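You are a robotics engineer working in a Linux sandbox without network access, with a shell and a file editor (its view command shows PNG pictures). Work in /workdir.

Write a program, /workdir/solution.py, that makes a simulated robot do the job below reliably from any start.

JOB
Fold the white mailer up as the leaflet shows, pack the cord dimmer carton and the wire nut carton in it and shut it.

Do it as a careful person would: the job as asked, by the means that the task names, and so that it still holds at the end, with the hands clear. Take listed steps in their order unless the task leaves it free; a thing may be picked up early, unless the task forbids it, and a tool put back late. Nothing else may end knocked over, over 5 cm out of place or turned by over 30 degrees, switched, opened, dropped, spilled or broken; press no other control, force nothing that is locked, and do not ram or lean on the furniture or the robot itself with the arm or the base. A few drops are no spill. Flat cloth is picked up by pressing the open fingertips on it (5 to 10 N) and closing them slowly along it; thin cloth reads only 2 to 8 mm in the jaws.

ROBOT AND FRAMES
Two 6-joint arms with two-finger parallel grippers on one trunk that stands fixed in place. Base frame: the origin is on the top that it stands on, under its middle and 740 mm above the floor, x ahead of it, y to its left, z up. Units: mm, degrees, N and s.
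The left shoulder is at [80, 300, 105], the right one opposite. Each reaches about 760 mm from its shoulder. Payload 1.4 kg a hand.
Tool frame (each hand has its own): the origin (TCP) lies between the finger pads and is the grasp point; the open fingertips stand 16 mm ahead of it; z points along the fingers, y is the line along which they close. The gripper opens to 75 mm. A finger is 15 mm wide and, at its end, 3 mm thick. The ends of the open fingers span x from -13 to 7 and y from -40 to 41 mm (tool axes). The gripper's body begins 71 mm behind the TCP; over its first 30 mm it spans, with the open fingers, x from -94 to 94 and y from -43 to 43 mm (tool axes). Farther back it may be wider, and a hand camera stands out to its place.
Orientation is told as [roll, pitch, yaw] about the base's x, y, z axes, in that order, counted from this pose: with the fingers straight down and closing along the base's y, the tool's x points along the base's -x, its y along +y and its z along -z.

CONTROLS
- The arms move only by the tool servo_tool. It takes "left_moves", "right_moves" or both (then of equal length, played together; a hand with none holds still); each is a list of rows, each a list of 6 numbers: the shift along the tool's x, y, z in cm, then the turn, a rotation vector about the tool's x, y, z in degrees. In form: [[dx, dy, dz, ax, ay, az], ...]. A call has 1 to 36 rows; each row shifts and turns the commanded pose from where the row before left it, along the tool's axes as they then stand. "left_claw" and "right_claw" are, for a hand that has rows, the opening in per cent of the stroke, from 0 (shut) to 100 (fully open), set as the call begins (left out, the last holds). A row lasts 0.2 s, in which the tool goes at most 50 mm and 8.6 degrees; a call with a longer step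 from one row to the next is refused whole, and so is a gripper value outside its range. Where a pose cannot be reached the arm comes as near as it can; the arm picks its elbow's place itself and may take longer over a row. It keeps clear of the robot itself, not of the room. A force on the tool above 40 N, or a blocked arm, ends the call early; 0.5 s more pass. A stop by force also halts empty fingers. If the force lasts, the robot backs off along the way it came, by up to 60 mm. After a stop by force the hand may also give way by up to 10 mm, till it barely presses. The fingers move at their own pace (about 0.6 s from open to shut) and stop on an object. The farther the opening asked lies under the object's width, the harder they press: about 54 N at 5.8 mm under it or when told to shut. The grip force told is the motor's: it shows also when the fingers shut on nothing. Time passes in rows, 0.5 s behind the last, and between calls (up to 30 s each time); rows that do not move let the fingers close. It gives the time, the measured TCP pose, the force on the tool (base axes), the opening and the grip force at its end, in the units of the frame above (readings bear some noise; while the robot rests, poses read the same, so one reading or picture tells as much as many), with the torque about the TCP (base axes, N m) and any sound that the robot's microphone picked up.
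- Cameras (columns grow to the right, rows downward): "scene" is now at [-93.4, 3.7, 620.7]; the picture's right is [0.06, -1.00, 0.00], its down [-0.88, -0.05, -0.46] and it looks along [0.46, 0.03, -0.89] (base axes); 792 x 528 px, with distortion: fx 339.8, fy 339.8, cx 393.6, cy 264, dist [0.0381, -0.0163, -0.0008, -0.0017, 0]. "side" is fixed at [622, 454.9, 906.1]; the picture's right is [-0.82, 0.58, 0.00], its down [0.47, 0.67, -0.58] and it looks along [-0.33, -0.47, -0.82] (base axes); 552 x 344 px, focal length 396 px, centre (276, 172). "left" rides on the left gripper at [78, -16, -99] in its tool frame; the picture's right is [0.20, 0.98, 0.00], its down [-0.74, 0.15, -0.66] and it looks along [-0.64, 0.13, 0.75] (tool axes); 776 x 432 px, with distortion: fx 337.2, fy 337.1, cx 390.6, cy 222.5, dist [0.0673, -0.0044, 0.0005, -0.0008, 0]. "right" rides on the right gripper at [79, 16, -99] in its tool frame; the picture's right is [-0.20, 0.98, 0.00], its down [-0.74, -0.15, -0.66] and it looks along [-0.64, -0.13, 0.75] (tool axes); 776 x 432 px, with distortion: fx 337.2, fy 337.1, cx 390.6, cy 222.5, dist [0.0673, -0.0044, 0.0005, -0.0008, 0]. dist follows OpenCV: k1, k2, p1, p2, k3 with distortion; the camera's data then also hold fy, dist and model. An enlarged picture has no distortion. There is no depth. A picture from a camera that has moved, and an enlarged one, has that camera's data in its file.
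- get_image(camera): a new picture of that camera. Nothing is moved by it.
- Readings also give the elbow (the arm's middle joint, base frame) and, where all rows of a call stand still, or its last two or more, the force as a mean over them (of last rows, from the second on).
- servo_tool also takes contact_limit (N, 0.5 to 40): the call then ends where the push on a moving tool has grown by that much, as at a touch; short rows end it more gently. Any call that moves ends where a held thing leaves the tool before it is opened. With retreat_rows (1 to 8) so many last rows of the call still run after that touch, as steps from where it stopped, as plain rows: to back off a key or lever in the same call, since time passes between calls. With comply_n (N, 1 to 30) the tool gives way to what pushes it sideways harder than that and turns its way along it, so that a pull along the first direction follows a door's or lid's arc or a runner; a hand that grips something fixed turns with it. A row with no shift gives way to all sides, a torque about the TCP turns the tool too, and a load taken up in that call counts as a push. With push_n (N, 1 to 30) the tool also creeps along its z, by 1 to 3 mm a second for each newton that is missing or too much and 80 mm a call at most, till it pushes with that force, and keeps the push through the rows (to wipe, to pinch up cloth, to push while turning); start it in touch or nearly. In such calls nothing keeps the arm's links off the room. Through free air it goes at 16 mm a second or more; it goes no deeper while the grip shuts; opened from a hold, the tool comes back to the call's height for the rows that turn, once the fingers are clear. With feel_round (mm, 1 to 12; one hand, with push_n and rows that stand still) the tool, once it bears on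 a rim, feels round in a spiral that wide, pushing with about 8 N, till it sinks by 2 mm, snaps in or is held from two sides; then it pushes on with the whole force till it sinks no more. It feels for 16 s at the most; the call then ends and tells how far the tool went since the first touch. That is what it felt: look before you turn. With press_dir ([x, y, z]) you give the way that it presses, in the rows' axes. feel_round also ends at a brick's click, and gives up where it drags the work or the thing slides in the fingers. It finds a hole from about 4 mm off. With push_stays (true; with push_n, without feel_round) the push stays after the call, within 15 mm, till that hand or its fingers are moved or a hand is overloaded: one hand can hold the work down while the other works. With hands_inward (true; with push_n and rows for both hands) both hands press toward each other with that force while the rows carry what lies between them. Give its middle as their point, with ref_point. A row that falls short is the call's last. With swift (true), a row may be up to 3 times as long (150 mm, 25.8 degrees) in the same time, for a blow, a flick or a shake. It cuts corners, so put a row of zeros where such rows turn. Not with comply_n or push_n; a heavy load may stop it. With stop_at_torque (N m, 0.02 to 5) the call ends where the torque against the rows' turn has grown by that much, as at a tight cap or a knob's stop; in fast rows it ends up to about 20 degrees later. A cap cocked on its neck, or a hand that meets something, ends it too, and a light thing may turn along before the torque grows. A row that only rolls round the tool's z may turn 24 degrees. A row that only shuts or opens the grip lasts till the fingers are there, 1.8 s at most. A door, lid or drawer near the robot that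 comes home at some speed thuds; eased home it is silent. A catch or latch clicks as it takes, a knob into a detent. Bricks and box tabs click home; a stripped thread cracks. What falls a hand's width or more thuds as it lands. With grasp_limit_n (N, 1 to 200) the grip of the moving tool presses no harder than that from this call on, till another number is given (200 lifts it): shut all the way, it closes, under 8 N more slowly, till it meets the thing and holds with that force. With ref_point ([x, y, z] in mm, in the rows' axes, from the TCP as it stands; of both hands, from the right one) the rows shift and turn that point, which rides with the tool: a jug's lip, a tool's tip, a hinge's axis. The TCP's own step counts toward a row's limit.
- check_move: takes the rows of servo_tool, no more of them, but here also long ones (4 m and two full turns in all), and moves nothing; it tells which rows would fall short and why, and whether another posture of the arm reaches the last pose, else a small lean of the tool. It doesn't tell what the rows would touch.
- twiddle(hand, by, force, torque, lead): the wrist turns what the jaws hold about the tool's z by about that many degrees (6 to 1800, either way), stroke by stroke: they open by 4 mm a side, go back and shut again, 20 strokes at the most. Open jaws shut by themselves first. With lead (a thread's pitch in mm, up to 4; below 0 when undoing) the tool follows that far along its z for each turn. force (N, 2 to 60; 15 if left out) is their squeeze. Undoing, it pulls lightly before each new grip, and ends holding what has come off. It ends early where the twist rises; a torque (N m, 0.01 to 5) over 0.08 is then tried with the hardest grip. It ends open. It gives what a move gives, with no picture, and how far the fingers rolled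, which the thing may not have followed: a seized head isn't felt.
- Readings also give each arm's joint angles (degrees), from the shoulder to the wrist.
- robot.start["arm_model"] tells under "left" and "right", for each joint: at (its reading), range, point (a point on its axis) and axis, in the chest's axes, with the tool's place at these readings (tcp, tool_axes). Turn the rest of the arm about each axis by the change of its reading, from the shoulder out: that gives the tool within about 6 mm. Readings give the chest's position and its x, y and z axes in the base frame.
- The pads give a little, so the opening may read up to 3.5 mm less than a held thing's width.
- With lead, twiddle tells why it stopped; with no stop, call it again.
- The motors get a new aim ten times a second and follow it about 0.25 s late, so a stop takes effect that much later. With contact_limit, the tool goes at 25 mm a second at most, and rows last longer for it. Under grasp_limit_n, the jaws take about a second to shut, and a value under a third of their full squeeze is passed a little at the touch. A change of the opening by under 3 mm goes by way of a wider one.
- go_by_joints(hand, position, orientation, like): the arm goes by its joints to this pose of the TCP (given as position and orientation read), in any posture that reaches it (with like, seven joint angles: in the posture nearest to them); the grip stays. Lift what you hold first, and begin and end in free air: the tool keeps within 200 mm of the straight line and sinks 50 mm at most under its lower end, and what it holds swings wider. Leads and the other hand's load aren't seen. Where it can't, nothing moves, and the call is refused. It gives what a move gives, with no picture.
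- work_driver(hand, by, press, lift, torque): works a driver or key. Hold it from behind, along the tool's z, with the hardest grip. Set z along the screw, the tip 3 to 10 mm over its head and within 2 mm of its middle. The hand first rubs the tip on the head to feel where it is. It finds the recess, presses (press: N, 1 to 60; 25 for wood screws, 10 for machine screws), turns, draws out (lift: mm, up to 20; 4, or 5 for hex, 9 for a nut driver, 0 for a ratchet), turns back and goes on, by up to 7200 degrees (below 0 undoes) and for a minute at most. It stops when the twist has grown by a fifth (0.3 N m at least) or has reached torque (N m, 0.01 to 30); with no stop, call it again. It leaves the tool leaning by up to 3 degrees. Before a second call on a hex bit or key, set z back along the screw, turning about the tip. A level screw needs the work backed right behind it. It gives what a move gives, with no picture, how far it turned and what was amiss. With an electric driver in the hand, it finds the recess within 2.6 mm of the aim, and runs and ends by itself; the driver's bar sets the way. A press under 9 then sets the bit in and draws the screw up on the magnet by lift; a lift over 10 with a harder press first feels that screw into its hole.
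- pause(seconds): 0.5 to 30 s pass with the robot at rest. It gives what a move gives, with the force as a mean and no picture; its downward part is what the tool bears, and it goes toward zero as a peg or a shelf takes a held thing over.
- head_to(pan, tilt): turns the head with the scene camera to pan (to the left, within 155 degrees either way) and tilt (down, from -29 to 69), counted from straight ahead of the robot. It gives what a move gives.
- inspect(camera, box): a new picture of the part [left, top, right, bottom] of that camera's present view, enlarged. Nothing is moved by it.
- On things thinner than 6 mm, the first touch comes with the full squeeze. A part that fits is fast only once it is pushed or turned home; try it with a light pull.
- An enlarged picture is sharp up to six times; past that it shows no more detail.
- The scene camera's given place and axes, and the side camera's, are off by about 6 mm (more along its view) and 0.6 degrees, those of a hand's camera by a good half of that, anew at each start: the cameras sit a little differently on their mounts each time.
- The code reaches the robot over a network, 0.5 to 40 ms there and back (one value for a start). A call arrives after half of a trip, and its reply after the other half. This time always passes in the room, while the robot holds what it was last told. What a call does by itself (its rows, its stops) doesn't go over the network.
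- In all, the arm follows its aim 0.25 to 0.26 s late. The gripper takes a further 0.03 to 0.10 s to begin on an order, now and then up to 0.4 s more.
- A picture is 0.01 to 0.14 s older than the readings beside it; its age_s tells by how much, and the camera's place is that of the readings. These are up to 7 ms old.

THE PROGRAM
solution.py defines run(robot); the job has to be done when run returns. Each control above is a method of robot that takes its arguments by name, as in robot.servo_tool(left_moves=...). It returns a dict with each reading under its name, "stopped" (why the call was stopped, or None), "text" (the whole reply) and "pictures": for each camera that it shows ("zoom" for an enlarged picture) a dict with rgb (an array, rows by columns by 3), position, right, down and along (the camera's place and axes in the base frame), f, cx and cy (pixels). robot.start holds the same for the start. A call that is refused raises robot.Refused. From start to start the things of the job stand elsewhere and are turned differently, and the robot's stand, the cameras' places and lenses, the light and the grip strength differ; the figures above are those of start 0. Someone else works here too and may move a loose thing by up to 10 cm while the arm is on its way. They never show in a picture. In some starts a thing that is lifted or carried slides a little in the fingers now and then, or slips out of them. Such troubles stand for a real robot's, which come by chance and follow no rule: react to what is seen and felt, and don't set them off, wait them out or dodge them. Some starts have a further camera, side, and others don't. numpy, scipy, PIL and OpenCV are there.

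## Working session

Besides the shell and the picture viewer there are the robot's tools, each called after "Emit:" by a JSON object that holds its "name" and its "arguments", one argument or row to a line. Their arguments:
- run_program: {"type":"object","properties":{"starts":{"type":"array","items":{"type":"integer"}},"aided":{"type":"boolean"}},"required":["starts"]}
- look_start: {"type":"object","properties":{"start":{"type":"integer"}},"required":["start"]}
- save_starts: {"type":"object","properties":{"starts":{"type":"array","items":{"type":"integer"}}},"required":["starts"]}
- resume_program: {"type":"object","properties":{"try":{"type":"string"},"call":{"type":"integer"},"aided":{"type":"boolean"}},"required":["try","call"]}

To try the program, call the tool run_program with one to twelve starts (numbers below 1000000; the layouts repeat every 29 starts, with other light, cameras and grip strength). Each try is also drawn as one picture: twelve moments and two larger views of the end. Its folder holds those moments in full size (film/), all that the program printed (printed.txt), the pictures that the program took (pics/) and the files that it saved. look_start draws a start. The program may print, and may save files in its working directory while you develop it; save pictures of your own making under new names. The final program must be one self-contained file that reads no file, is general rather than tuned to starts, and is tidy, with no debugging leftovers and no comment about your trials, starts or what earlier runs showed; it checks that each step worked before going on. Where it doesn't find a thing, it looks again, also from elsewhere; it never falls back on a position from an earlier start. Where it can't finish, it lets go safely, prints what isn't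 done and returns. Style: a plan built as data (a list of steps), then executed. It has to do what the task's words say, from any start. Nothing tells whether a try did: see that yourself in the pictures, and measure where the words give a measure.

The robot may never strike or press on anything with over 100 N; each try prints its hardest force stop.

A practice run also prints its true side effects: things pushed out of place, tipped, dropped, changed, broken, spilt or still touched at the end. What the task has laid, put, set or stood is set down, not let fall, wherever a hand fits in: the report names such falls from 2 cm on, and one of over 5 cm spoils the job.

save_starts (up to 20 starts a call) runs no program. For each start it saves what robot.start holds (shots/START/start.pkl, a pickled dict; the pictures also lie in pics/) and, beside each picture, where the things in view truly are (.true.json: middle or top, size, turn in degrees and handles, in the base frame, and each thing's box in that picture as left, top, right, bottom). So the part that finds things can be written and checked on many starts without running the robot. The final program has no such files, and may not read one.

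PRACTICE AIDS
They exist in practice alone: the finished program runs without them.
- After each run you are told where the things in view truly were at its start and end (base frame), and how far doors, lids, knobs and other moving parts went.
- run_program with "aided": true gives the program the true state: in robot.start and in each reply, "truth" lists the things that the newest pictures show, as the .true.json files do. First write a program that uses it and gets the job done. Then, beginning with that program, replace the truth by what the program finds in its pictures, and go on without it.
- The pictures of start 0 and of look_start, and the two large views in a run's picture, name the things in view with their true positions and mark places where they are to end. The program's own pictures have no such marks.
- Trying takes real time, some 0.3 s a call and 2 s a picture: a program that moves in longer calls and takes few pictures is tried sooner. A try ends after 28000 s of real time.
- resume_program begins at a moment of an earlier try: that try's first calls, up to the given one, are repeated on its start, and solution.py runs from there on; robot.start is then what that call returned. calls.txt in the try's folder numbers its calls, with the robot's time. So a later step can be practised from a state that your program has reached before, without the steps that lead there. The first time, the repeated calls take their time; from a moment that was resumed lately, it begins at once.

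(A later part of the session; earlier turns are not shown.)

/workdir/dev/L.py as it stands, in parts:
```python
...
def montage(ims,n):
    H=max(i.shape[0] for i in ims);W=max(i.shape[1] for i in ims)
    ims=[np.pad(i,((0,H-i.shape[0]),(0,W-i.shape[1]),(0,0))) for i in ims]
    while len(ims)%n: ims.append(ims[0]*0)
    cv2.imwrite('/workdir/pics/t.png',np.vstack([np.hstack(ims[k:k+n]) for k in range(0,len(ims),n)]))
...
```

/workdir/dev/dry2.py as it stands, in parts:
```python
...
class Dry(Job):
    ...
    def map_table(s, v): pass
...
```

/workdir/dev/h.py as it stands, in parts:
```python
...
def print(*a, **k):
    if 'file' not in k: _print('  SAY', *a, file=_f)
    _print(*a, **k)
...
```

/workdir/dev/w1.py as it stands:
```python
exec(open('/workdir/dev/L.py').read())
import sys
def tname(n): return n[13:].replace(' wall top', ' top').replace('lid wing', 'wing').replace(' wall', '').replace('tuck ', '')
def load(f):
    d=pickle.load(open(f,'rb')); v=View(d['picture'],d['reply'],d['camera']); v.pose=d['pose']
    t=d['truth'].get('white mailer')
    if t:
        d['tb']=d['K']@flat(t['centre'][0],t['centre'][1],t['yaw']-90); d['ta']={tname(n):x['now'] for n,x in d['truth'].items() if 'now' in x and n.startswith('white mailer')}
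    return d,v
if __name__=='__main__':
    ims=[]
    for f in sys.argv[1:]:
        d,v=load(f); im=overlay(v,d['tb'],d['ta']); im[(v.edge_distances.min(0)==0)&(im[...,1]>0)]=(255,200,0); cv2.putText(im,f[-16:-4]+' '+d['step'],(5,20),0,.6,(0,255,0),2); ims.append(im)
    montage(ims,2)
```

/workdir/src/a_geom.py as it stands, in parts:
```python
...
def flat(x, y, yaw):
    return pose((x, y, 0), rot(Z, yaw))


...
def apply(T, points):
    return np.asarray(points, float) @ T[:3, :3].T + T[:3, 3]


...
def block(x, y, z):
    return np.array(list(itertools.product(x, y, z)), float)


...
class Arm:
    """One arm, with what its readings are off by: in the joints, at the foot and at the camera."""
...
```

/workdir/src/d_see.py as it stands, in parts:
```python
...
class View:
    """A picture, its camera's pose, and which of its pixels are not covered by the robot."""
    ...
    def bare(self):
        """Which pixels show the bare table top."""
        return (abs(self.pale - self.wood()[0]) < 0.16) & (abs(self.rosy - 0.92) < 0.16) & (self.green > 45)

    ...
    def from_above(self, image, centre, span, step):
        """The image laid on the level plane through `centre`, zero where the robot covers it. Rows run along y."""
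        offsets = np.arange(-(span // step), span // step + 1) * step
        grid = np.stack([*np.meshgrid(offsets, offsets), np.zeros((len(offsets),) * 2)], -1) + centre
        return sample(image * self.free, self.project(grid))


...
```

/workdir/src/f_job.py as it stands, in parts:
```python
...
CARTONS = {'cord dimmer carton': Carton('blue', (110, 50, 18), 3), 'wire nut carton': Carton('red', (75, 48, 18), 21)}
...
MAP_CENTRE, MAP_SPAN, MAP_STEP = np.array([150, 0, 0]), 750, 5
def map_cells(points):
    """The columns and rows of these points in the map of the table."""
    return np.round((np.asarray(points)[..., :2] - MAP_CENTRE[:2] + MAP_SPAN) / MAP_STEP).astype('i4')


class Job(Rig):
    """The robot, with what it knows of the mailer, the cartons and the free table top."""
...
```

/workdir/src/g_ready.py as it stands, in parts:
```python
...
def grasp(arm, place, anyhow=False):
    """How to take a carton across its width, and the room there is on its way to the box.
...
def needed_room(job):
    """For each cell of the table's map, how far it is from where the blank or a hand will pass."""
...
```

View /workdir/pics/t.png

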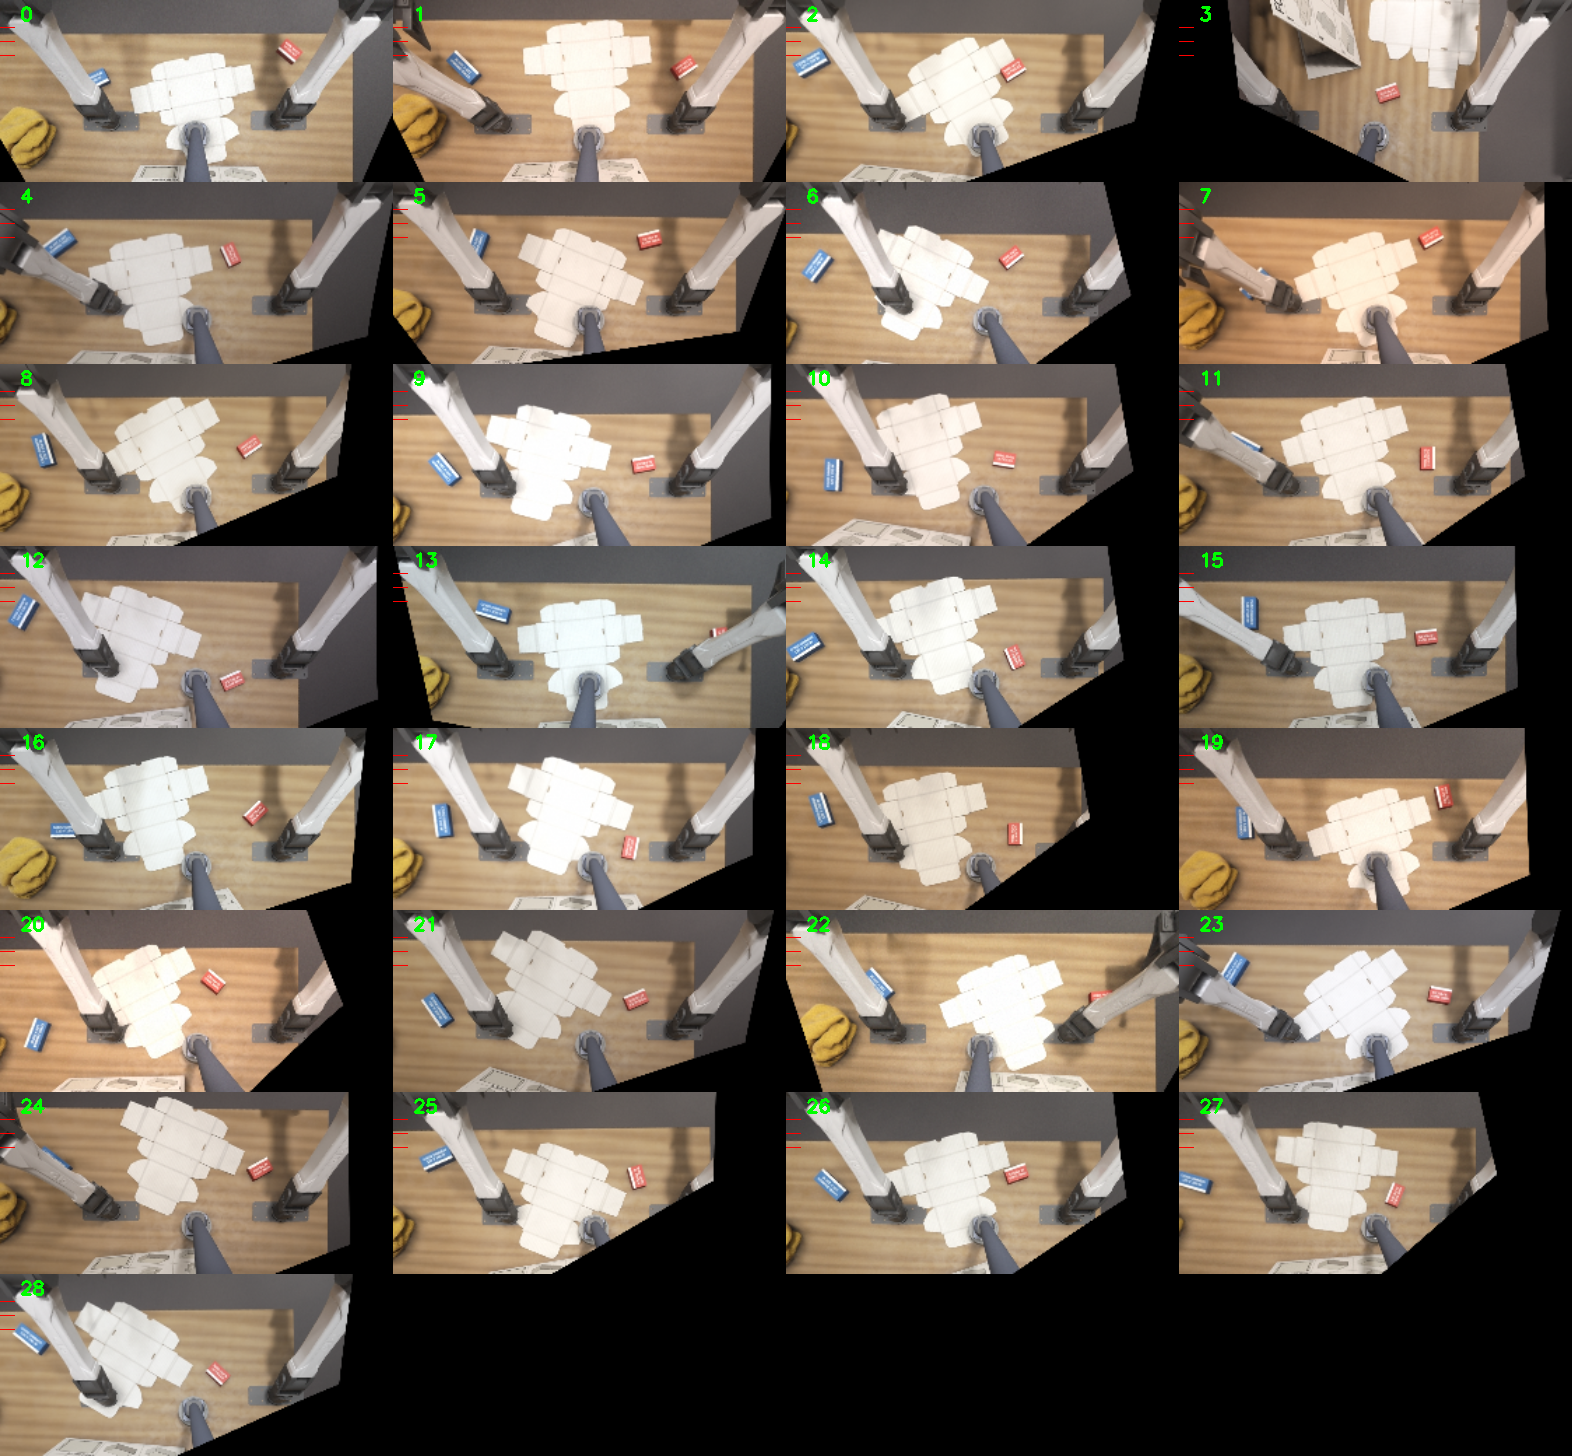

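```bash
cd /workdir && cat > dev/u2.py <<'E'
exec(open('/workdir/dev/L.py').read())
for i in range(29):
    s=pickle.load(open('shots/%d/start.pkl'%i,'rb')); v=View(s['pictures']['scene'],s)
    M=v.from_above(v.bare(),MAP_CENTRE,MAP_SPAN,MAP_STEP)>.5
    xs=np.arange(301)*5-750+150; ys=np.arange(301)*5-750
    e=[(y,xs[M[r]].max()) for r,y in enumerate(ys) if abs(y)<330 and M[r].any()]
    e=np.array(e); 
    r=[ys[M[:,c]].min() for c,x in enumerate(xs) if 0<x<330 and M[:,c].any()]
    print(i,'edge',np.percentile(e[:,1],[50,75,90,100]),'right',np.percentile(r,[0,10,25]))
E
python3 dev/u2.py; grep -n -A32 "STEP 8" runs/069_start35/log.txt | cut -c1-200
```

```text
0 edge [750. 780. 800. 900.] right [-560. -560. -560.]
1 edge [795. 815. 860. 900.] right [-705. -585. -585.]
2 edge [785. 800. 830. 900.] right [-430. -409. -365.]
3 edge [900. 900. 900. 900.] right [-370. -320. -295.]
4 edge [690. 700. 790. 900.] right [-415. -415. -355.]
5 edge [730. 735. 800. 900.] right [-525. -525. -525.]
6 edge [310. 705. 740. 900.] right [-380.  -364.  -337.5]
7 edge [705. 735. 780. 900.] right [-600. -536. -520.]
8 edge [380. 380. 635. 900.] right [-385. -368. -340.]
9 edge [320.  727.5 755.  900. ] right [-435. -435. -365.]
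10 edge [380. 745. 775. 900.] right [-375. -370. -350.]
11 edge [380. 380. 380. 900.] right [-480. -471. -400.]
12 edge [370. 375. 375. 820.] right [-365. -365. -345.]
13 edge [365.  532.5 725.  895. ] right [-580. -575. -575.]
14 edge [380. 380. 380. 885.] right [-430. -380. -360.]
15 edge [370. 375. 375. 890.] right [-465. -465. -380.]
16 edge [365. 365. 365. 865.] right [-565. -565. -560.]
17 edge [370. 375. 375. 900.] right [-485. -485. -485.]
18 edge [360. 365. 760. 900.] right [-355. -350. -340.]
19 edge [675. 685. 725. 890.] right [-540. -540. -540.]
20 edge [750.  777.5 840.  900. ] right [-365. -360. -345.]
21 edge [715. 745. 820. 900.] right [-375. -375. -345.]
22 edge [750. 785. 800. 900.] right [-620. -620. -620.]
23 edge [370. 375. 760. 900.] right [-475. -475. -375.]
24 edge [435. 440. 695. 870.] right [-470. -470. -470.]
25 edge [370. 370. 720. 900.] right [-390. -370. -340.]
26 edge [320.   321.25 325.   900.  ] right [-380. -363. -335.]
27 edge [370. 370. 370. 880.] right [-360. -355. -340.]
28 edge [725. 730. 815. 900.] right [-345. -345. -340.]
133:STEP 8 turn the box round t=310.2
134- 317.3 job.reach({hand: backed(T, 50)}, {hand l [75 94 79] lag[1 3 2] F2 w31.6 M(312 -12 2 -1 t0) fr=72 ba=70
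135- 321.4 job.go(hand, T)                        l [61 68 37] lag[-1  2  2] F1 w31.6 M(312 -12 2 -1 t0) 
136- 322.7 pinch(job, hand, 'front wall')         l [60 69 36] lag[-1  3  1] F1 w2.5 M(310 -12 2 0 t1) 
137- 326.6 job.play({hand: [K @ grip for K in pat l [-95  35  37] lag[-2  1  1] F1 w2.5 M(306 -4 2 -244 t1) 
138- 327.8 release(job, hand, 32, 60)             l [60 67 37] lag[2 0 1] F1 w32.5 M(306 -4 2 -244 t0) 
139- 328.7 release(job, hand, 32, 60)             l [75 97 87] lag[2 0 1] F1 w32.5 M(306 -4 2 -244 t0) 
140- 334.1 job.reach({hand: backed(T, 50)}, {hand l [ 78 -25  83] lag[2 0 0] F1 w32.5 M(306 -4 2 -244 t0) 
141- 335.1 job.go(hand, T)                        l [ 62 -26  37] lag[ 1 -1  2] F1 w32.5 M(306 -4 2 -244 t0) 
142- 336.4 pinch(job, hand, 'front wall')         l [ 62 -26  37] lag[ 0 -1  1] F1 w2.4 M(306 -3 2 -244 t0) 
143- 339.1 job.play({hand: [K @ grip for K in pat l [56 55 38] lag[ 0 -1  2] F1 w2.4 M(296 -2 2 -180 t1) 
144- 340.3 release(job, hand, 32, 60)             l [ 62 -26  38] lag[-1 -1  2] F1 w32.4 M(297 -2 6 -180 t10) 
145- 341.3 release(job, hand, 32, 60)             l [ 80 -28  94] lag[ 0 -3  0] F1 w32.4 M(296 -1 19 -179 t34) fr=63
146-   TEXT heard: thud, thud
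147- 343.7 job.park()                             l [  19 -301  150] lag[ 1 -2  0] F2 w32.4 M(366 12 -738 -181 t0) 
148- 355.0 self.park(45)                          l [-793  211  151] lag[-2  1  1] F1 w32.4 r [101 300 149] lag[ 0 -1 -1] F2 w0.0 M(366 12 -738 -181 t0) 
149- 369.9 self.park()                            l [  18 -299  151] lag[1 0 1] F0 w32.4 r [ 16 302 149] lag[ 2  2 -1] F1 w0.0 M(366 12 -738 -181 t0) 
150-  SAY turn the box round: the mailer is not seen; trying again
151- 377.8 self.park(45)                          l [-765  299  150] lag[-1  3  0] F0 w32.4 r [132 291 149] lag[ 0 -1 -1] F1 w0.0 M(366 12 -738 -181 t0) 
152-  EXC Trouble('the mailer is not seen') 
153-  SAY Stopped: the mailer is not seen.
154-Not done: turn the box round; stand the front wall upright; fold the left back ear in; fold the left front ear in; fold the right back ear in; fold the right front ear in; roll the left side wall 
```

```bash
cd /workdir && cat > dev/u2.py <<'E'
exec(open('/workdir/dev/L.py').read())
ims=[]
for i in range(29):
    s=pickle.load(open('shots/%d/start.pkl'%i,'rb')); v=View(s['pictures']['scene'],s)
    M=v.from_above(v.bare(),MAP_CENTRE,MAP_SPAN,MAP_STEP)>.5
    xs=np.arange(301)*5-750+150; ys=np.arange(301)*5-750
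    e=np.array([xs[M[r]&(xs<470)].max() for r,y in enumerate(ys) if abs(y)<330 and (M[r]&(xs<470)).any()])
    print(i,np.percentile(e,[50,75,90]),end=' | ')
    im=np.ascontiguousarray((M*255).astype('u1')[::-1].T[::-1]); ims.append(cv2.cvtColor(im[20:220],cv2.COLOR_GRAY2BGR))
montage(ims,5)
E
python3 dev/u2.py; sed -i 's/^if __name__ == .__main__.:/if os.environ.get("TX"): TURNED = flat(float(os.environ["TX"]), 0, 180)\n&/' dev/dry2.py; for x in 285 255; do echo; echo TX $x; TX=$x python3 dev/dry2.py all 0 | cut -c1-150; done
```

```text
0 [380. 380. 380.] | 1 [430. 430. 430.] | 2 [380. 380. 380.] | 3 [315.  367.5 465. ] | 4 [365. 365. 365.] | 5 [380. 380. 380.] | 6 [310. 310. 310.] | 7 [375. 395. 460.] | 8 [380. 380. 380.] | 9 [320. 320. 320.] | 10 [375. 375. 380.] | 11 [380. 380. 380.] | 12 [370. 375. 375.] | 13 [365. 365. 370.] | 14 [380. 380. 380.] | 15 [370. 370. 375.] | 16 [365. 365. 365.] | 17 [370. 375. 375.] | 18 [360. 360. 360.] | 19 [320. 320. 320.] | 20 [365. 365. 365.] | 21 [385. 390. 390.] | 22 [415. 415. 420.] | 23 [370. 375. 375.] | 24 [435. 440. 440.] | 25 [370. 370. 370.] | 26 [320. 320. 325.] | 27 [370. 370. 370.] | 28 [370. 370. 370.] | 
TX 285
layout 0 [172.   8.] 11 [array([195., 359.]), array([ 300., -334.])]
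  make room by the cord dimmer carton              2 s  (cpu 0.2)
   put wire [ 181. -374.] -150
  make room by the wire nut carton                 8 s  (cpu 1.7)
   margin 21.0 room -9 right 2 8 [ 13. -19. 131.  67.  90. -10.] draw_blank 162
  draw the blank between the hands                12 s  (cpu 0.8)
  break the crease of the front wall              18 s  (cpu 0.2)
   margin 1.4 room 1 left 7 19 [ 29.  28.  71.  87.  55. -59.] raise_walls 92
  raise the front wall and the back wall          58 s  (cpu 0.5)
   margin 1.9 room 2 left 8 9 [ 23.  40.  62.  86.  53. -64.] slide_box 110
  turn the box round                              24 s  (cpu 0.4)
  stand the front wall upright                    25 s  (cpu 0.3)
  fold the left back ear in                       27 s  (cpu 0.3)
  fold the left front ear in                      27 s  (cpu 0.3)
  fold the right back ear in                      27 s  (cpu 0.3)
  fold the right front ear in                     28 s  (cpu 0.3)
  roll the left side wall in                      38 s  (cpu 0.5)
  roll the right side wall in                     38 s  (cpu 0.5)
   put cord [283.  -1.] 90
  pack the cord dimmer carton                     16 s  (cpu 0.2)
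   put wire [283.   1.] -90
  pack the wire nut carton                        16 s  (cpu 0.2)
  fold the wings of the lid                       41 s  (cpu 0.5)
  fold the flap                                   18 s  (cpu 0.4)
  shut the lid                                    36 s  (cpu 0.4)
  x                                                0 s  (cpu 0.0)
   margin -4.0 room -4 left 22 23 [  5.  10. 170. -92.   7.  86.] wall_held 77
   margin -1.3 room -1 left 1 2 [ 19.  11. 167. -89.  21.  85.] bend_flap 93
   margin 0.5 room 1 left 0 3 [ 19.  10. 167. -87.  21.  85.] pinch 16
  shut the lid                                    58 s  (cpu 1.1)
516.8000000000004 252

TX 255
layout 0 [172.   8.] 11 [array([195., 359.]), array([ 300., -334.])]
  make room by the cord dimmer carton              2 s  (cpu 0.2)
   put wire [ 181. -374.] -150
  make room by the wire nut carton                 8 s  (cpu 1.7)
   margin 21.0 room -9 right 2 8 [ 13. -19. 131.  67.  90. -10.] draw_blank 162
  draw the blank between the hands                12 s  (cpu 0.8)
  break the crease of the front wall              18 s  (cpu 0.2)
   margin 1.4 room 1 left 7 19 [ 29.  28.  71.  87.  55. -59.] raise_walls 92
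  raise the front wall and the back wall          58 s  (cpu 0.5)
   margin 1.9 room 2 left 8 9 [ 23.  40.  62.  86.  53. -64.] slide_box 110
  turn the box round                              24 s  (cpu 0.4)
  stand the front wall upright                    25 s  (cpu 0.3)
  fold the left back ear in                       27 s  (cpu 0.3)
  fold the left front ear in                      28 s  (cpu 0.3)
  fold the right back ear in                      27 s  (cpu 0.3)
  fold the right front ear in                     27 s  (cpu 0.3)
   margin 30.8 room -7 left 4 20 [-11.  -8. 144.  42.  34.  -4.] roll_side 238
  roll the left side wall in                      38 s  (cpu 0.5)
   margin 30.8 room -7 right 4 20 [-11.  -8. 144.  42.  34.  -4.] roll_side 238
  roll the right side wall in                     38 s  (cpu 0.5)
   put cord [253.  -1.] 90
  pack the cord dimmer carton                     16 s  (cpu 0.2)
   put wire [253.   1.] -90
  pack the wire nut carton                        16 s  (cpu 0.2)
  fold the wings of the lid                       41 s  (cpu 0.5)
  fold the flap                                   18 s  (cpu 0.3)
  shut the lid                                    36 s  (cpu 0.3)
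  x                                                0 s  (cpu 0.0)
   margin -6.4 room -6 left 22 23 [  6.   6. 177. -94.   8.  86.] wall_held 77
   margin -3.8 room -4 left 1 2 [ 22.   7. 174. -92.  24.  85.] bend_flap 93
   margin 0.5 room 1 left 0 3 [ 22.   4. 173. -87.  24.  84.] pinch 16
  shut the lid                                    58 s  (cpu 1.0)
517.0000000000005 252
```

View /workdir/pics/t.png

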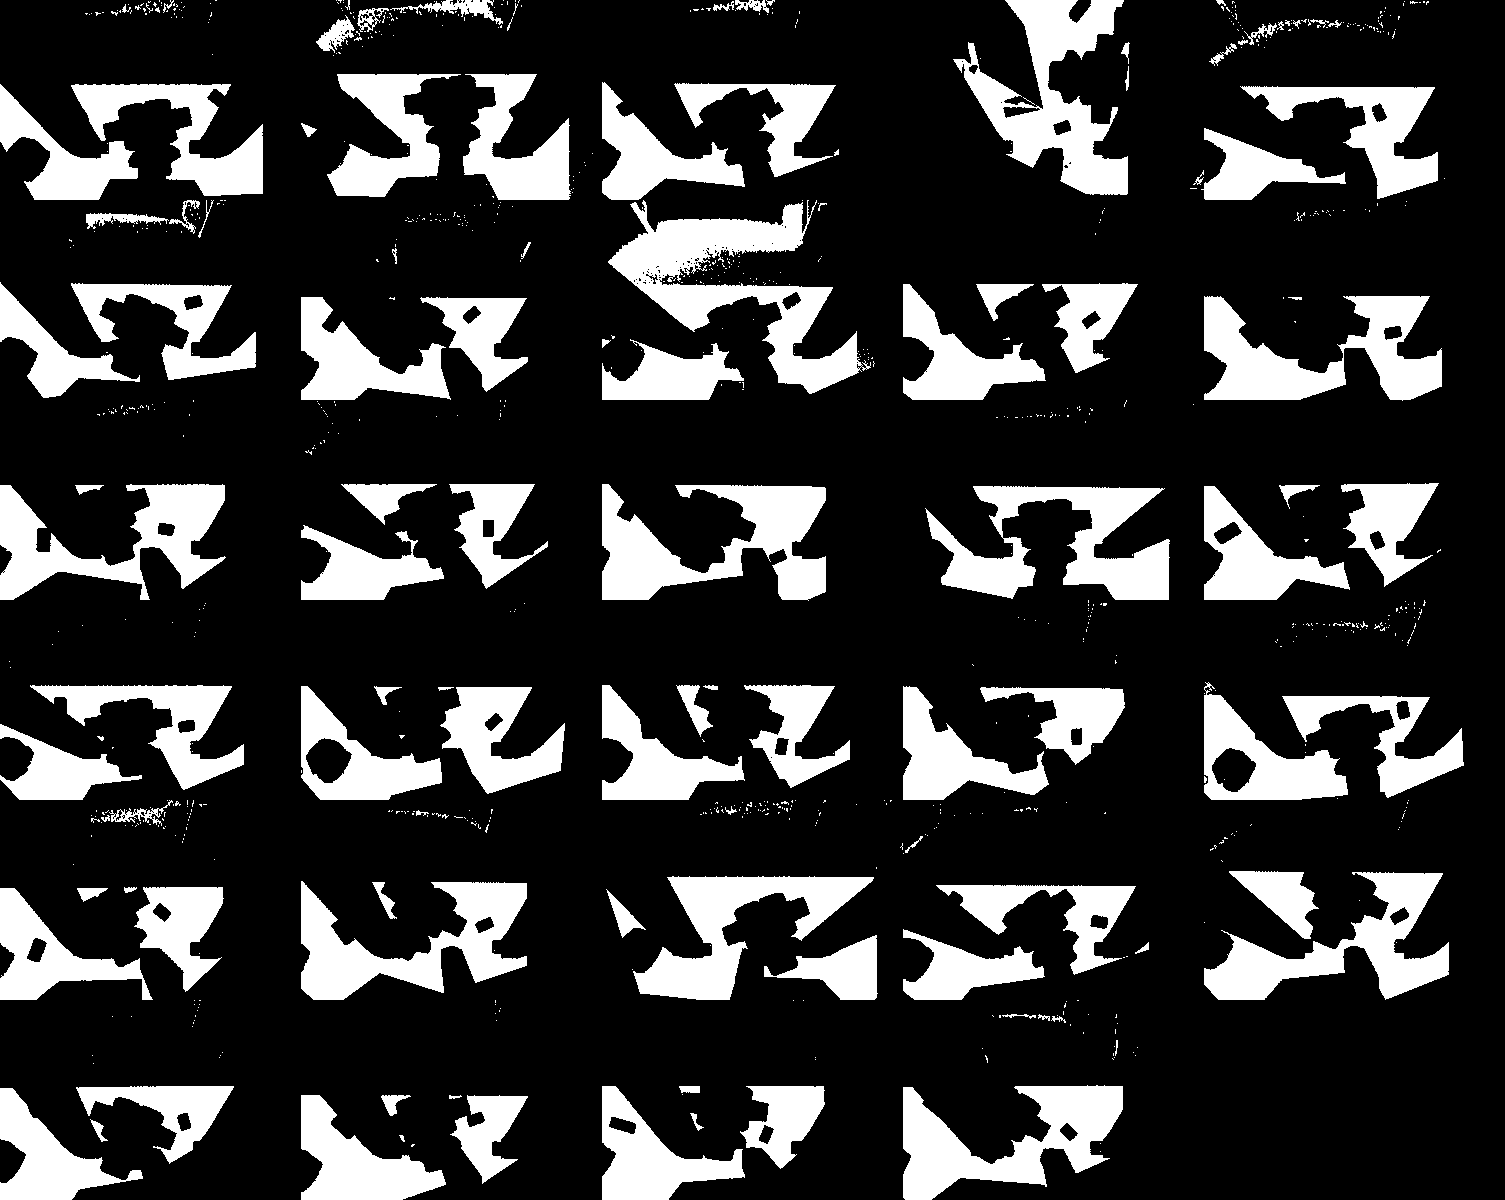

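```bash
cd /workdir && cat > dev/u3.py <<'E'
import sys; argv=sys.argv; __name__='x'; exec(open('/workdir/dev/w1.py').read())
class J: pass
ims=[]
for s in argv[1:]:
    K,E,sc,si,bl,st=pickle.load(open('runs/069_start%s/views/state_03.pkl'%s,'rb'))
    job=J(); job.__dict__.update(st); arm=Arm('right'); arm.errors=E['right']
    fs=sorted(glob.glob('runs/069_start%s/views/*spot.pkl'%s)); name='wire nut carton'
    for f in fs:
        d,v=load(f); Job.map_table(job,v) if d['camera']=='scene' else 0
        if d['name']==name: t=d['truth'][name]; place=K@flat(*t['centre'][:2],t['yaw']); break
    needed=needed_room(job); length,width,_=CARTONS[name].size
    outline = block(np.linspace(-length, length, 5) / 2, np.linspace(-width, width, 3) / 2, [0])
    def least(distances, place): return distances[tuple(np.clip(map_cells(apply(place, outline)), 0, len(distances) - 1).T[::-1])].min()
    bare = job.table.astype('u1')
    cv2.circle(bare, map_cells(place[:3, 3]).tolist(), int(length / 2 + 25) // MAP_STEP, 1, -1)
    B = cv2.distanceTransform(bare, cv2.DIST_L2, 5) * MAP_STEP
    im=np.dstack([bare*120,bare*120,bare*120+(needed==0)*100]).astype('u1')
    n=[0,0,0]
    for x, y, yaw in itertools.product(range(-30, 320, 15), range(120, 560, 15), range(0, 180, 30)):
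        spot = flat(x, -y, yaw)
        if least(needed, spot) > 15 and least(B, spot) > 12:
            r=grasp(arm,spot)[1]; n[0]+=1; n[1]+=r>12; n[2]+=r>5
            if r>0 : print('   ',x,-y,yaw,round(r),end=';')
            im[tuple(map_cells(spot[:3,3])[::-1])]=(0,255,0) if r>12 else (255,0,0)
    print('\n',s,n,place[:2,3])
    ims.append(cv2.resize(np.ascontiguousarray(im[40:200,90:180][::-1].transpose(1,0,2)[::-1]),None,fx=4,fy=4,interpolation=0))
montage(ims,2)
E
python3 dev/u3.py 49 31 54 41 | cut -c1-600
```

```text
    -30 -135 0 4;    -30 -150 0 0;    -30 -150 60 3;    -30 -165 60 9;    -30 -180 60 10;    -30 -195 30 1;    -30 -195 60 1;    -15 -150 30 3;    -15 -165 30 2;    -15 -165 60 5;    -15 -180 30 6;    0 -180 30 6;    195 -270 120 3;
 49 [77, np.int64(0), np.int64(5)] [226.63 -56.64]
    -30 -165 60 8;    -30 -180 60 10;    -30 -195 30 0;    -30 -195 60 1;    -15 -180 30 5;    195 -270 120 3;
 31 [50, np.int64(0), np.int64(3)] [ 228.   -102.14]
    -30 -165 60 11;    -30 -180 60 10;    -30 -195 30 3;    -30 -195 60 1;    -15 -180 30 9;    195 -270 120 3;
 54 [52, np.int64(0), np.int64(3)] [ 174.36 -158.77]
    -30 -150 0 1;    -30 -165 60 3;    -30 -180 60 7;    -30 -195 60 1;    -15 -165 60 5;    -15 -180 30 1;    0 -180 30 6;    195 -270 120 3;
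 41 [82, np.int64(0), np.int64(3)] [  15.11 -127.78]
```

View /workdir/pics/t.png

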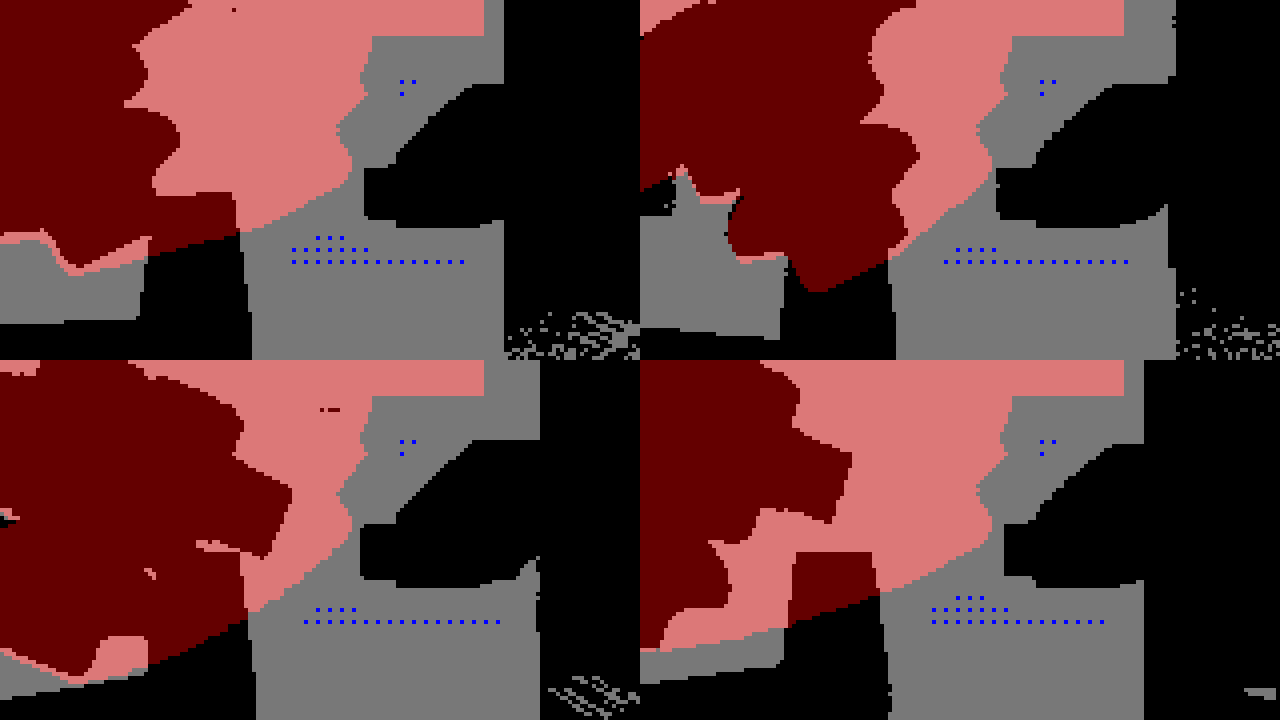

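```bash
cd /workdir && grep -A22 "STEP 16" runs/069_start36/log.txt | cut -c1-220; echo; grep -B3 -A3 "other arm" runs/069_start41/log.txt runs/069_start45/log.txt | cut -c24-240; echo; grep -B8 -A8 "passed its limit" runs/069_start51/log.txt | cut -c1-220
```

```text
STEP 16 pack the cord dimmer carton t=596.2
 602.7 job.reach({hand: raised(place @ grip,  l [ 159 -430   60] lag[-2 -1  0] F1 w75.1 M(287 1 2 -181 t0) lein=89 leto=90 riin=90 leou=90 lefrea=89 rito=90 lebaea=89 riou=90 rifrea=89 ribaea=89 fr=85 ba=86
  SPOT left cord (array([118., 431.,   0.]), 137) (array([118., 427.,   9.]), 136.0)
   TEXT left hand out of reach, approached as far as the arm can: row 4 (row 4: the arm would meet the robot's body; short by 12.0 mm and 0.0 degrees)
 604.2 job.go(hand, raised(place @ grip, 35), l [ 164 -429   15] lag[0 0 0] F1 w75.1 M(287 1 2 -181 t0) 
 605.0 self.go(hand, T, width=max(self.width( l [ 164 -429   15] lag[0 0 0] F1 w75.1 M(287 1 2 -181 t0) 
 606.5 self.go(hand, next((way for way in way l [ 164 -429   85] lag[0 0 0] F1 w75.1 M(287 1 2 -181 t0) 
 608.3 self.park()                            l [  10 -300  151] lag[0 0 1] F0 w75.1 M(287 1 2 -181 t0) 
  SAY pack the cord dimmer carton: an arm fell short of its pose; trying again
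  LOOK cpu1.1 box(276.8 0.1 179.4) err(1.1 0.1 0.2) riin=86/90 rito=93/90 lebaea=86/89
  SPOT scene cord None (array([118., 427.,   9.]), 136.0)
 611.9 self.park(swung)                       l [  72 -448  151] lag[-1 -1  1] F2 w75.1 r [ 65 446 151] lag[ 1 -3  1] F1 w0.0 M(287 1 2 -181 t0) 
  SPOT scene cord None (array([118., 427.,   9.]), 136.0)
 615.8 self.reach({hand: T}, {hand: 75})      l [  22 -392  149] lag[ 1  1 -1] F2 w75.1 M(287 1 2 -181 t0) 
  SPOT left cord (array([117., 430.,   0.]), 137) (array([118., 427.,   9.]), 136.0)
 620.3 job.reach({hand: raised(place @ grip,  l [ 164 -427   62] lag[-1  1  2] F1 w75.1 M(287 1 2 -181 t0) 
  SPOT left cord (array([119., 431.,   0.]), 137) (array([118., 427.,   9.]), 136.0)
   TEXT left hand out of reach, approached as far as the arm can: row 4 (row 4: the arm would meet the robot's body; short by 8.0 mm and 0.0 degrees)
 621.9 job.go(hand, raised(place @ grip, 35), l [ 161 -428   13] lag[0 0 0] F1 w75.1 M(287 1 2 -181 t0) 
 622.6 self.go(hand, T, width=max(self.width( l [ 161 -428   13] lag[0 0 0] F1 w75.1 M(287 1 2 -181 t0) 
 624.2 self.go(hand, next((way for way in way l [ 162 -426   83] lag[1 2 0] F1 w75.1 M(287 1 2 -181 t0) 
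 626.0 self.park()                            l [   9 -301  148] lag[-1 -1 -2] F1 w75.1 r [  5 300 151] lag[1 0 1] F1 w0.0 M(287 1 2 -181 t0) 
  SAY pack the cord dimmer carton: an arm fell short of its pose; trying again

t-  CAL {'scene': 1, 'left': 7} of {'scene': 1, 'left': 7} scene [-1.3  0.2 -4.1  0.5  0.   0. ] [ 0.1  1.   0.4 -0.3  1.  -1.2] [0. 0. 0. 0. 0. 0.]
t-  50.2 job.travel({hand: T})                  r [  77 -251  109] lag[ 0 -1  1] F1 w75.1 M(211 200 2 -20 t0) 
t-  53.0 job.travel({hand: T})                  r [101 -55  82] lag[-1 -1  0] F1 w75.1 M(211 200 2 -20 t0) 
t:   TEXT right hand out of reach, approached as far as the arm can: row 7 (row 7: the arm would meet the other arm; short by 21.0 mm and 4.0 degrees)
t-  55.2 job.travel({hand: T})                  r [-25  23  89] lag[0 0 0] F1 w75.1 M(211 200 2 -20 t0) 
t-  55.9 self.go(hand, T, width=max(self.width( r [-25  23  89] lag[0 0 0] F2 w75.1 M(211 200 2 -20 t0) 
t-  57.5 self.go(hand, next((way for way in way r [-34  -3 151] lag[ 0  0 -2] F4 w75.1 M(211 200 2 -20 t0) 

t-  LOOK cpu2.0 box(207.5 201.9 -19.6) err(-0.0 0.0 0.0) 
t-  CAL {'scene': 2, 'left': 7, 'right': 2} of {'scene': 2, 'left': 7, 'right': 2} scene [-0.9 -0.8 -4.2  0.5 -0.   0.1] [ 0.1  1.   0.4 -0.3  1.  -1.2] [-0.1 -0.5  0.6  0.4 -0.6  1.2]
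t-  79.8 job.travel({hand: T})                  r [ -32 -142   83] lag[1 0 0] F1 w75.1 M(211 200 2 -20 t0) 
t:   TEXT right hand out of reach, approached as far as the arm can: row 5 (row 5: the arm would meet the other arm; short by 9.0 mm and 2.0 degrees)
t-  81.6 job.travel({hand: T})                  r [-115  -16   95] lag[0 0 0] F1 w75.1 M(211 200 2 -20 t0) 
t-  82.3 self.go(hand, T, width=max(self.width( r [-115  -16   95] lag[0 0 0] F1 w75.1 M(211 200 2 -20 t0) 
t-  83.9 self.go(hand, next((way for way in way r [-72 -42 141] lag[ 0  1 -2] F2 w75.1 M(211 200 2 -20 t0) 

t-  51.3 job.travel({hand: T})                  r [-147 -197   84] lag[-1  0  0] F1 w75.0 M(266 175 2 15 t0) 
t-  53.9 job.travel({hand: T})                  r [  58 -132  102] lag[ 1 -1  0] F3 w75.0 M(266 175 2 15 t0) 
t-  56.3 job.travel({hand: T})                  r [  15 -168   87] lag[0 0 0] F0 w75.0 M(266 175 2 15 t0) 
t:   TEXT right hand out of reach, approached as far as the arm can: row 7 (row 7: the arm would meet the other arm; short by 6.0 mm and 1.0 degrees)
t-  58.5 job.travel({hand: T})                  r [-29  -1  72] lag[0 0 0] F3 w75.0 M(266 175 2 15 t0) 
t-  59.2 self.go(hand, T, width=max(self.width( r [-28  -1  73] lag[0 0 0] F1 w75.0 M(266 175 2 15 t0) 
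t:   TEXT right hand out of reach, approached as far as the arm can: row 1 (row 1: the arm would meet the other arm; short by 12.0 mm and 0.0 degrees)
t-  59.9 self.go(hand, next((way for way in way r [-29   0  73] lag[0 0 0] F1 w75.0 M(266 175 2 15 t0) 
t-  61.6 ANCHOR                                 r [-119 -468  151] lag[ 0 -1  1] F1 w75.0 M(266 175 2 15 t0) 
t-  63.6 self.park()                            l [ 44 110 150] lag[ 0 -1  0] F1 w75.0 M(266 175 2 15 t0) 

 450.2 job.go(other, hold, backed(hold, 70))  l [  -2 -206   68] lag[-2 -2 -1] F1 w66.1 M(291 4 2 -179 t0) 
 452.2 job.park()                             l [   8 -298  150] lag[-1  0  0] F1 w66.1 r [ 18 303 150] lag[-1  1  0] F1 w0.0 M(291 4 2 -179 t0) 
  LOOK cpu2.0 box(283.9 2.5 -179.0) err(0.2 0.6 -0.1) 
STEP 13 fold the right front ear in t=452.2
 458.5 job.reach({other: backed(hold, 70), ha l [  -1 -206   70] lag[-1 -2  1] F1 w66.1 r [ 70 125  94] lag[-1  2  1] F1 w48.6 M(291 4 2 -179 t0) rifrea=-24 lebaea=87 fr=85 lefrea=88 ba=68 ribaea=88
 461.3 job.go(other, backed(hold, 10), hold)  l [   0 -180    5] lag[0 0 2] F4 w66.1 M(291 4 2 -179 t0) 
 462.1 job.go(other, job.arm[other].loaded(ho l [   2 -183    2] lag[-10   9   7] F22 w66.1 M(291 4 2 -179 t0) 
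 463.0 job.go(hand, at(first))                r [ 68 116  35] lag[0 1 1] F1 w48.6 M(291 4 2 -179 t0) 
   TEXT stopped in row 1 (left hand): the force on the tool passed its limit at 40 N (the readings are from after the stop); the commanded pose is now the measured one
 466.1 job.play({hand: [at(a) for a in np.lin l [   3 -183    1] lag[-8  8  6] F23 w66.1 r [ 53 116  35] lag[ 8  0 -1] F3 w2.3 M(283 4 2 -181 t0) rifrea=21
 470.1 job.play({hand: [at(a) for a in np.lin r [47 54 35] lag[ 9 -2 -1] F7 w2.3 M(283 4 3 -181 t1) rifrea=151 leou=-4
 478.6 job.wait(8)                            M(283 4 3 -181 t1) 
 480.5 job.go(hand, *[at(a) for a in np.linsp r [33 69 36] lag[ 8 -2 -2] F6 w2.3 M(283 4 3 -181 t1) rifrea=118
 482.1 release(job, hand, 26)                 r [33 68 36] lag[ 8 -3 -2] F1 w26.2 M(283 4 2 -181 t0) rifrea=102
 483.0 release(job, hand, 26)                 r [30 69 95] lag[ 7  2 -3] F1 w26.2 M(283 4 2 -181 t0) rifrea=90
 484.4 job.go(other, hold, backed(hold, 70))  l [   1 -206   67] lag[ 1 -2 -2] F1 w66.1 M(283 4 2 -181 t0) 
 486.4 job.park()                             l [  10 -298  149] lag[ 1  0 -1] F1 w66.1 r [ 22 303 147] lag[ 3  1 -3] F1 w26.2 M(283 4 2 -181 t0) 
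```

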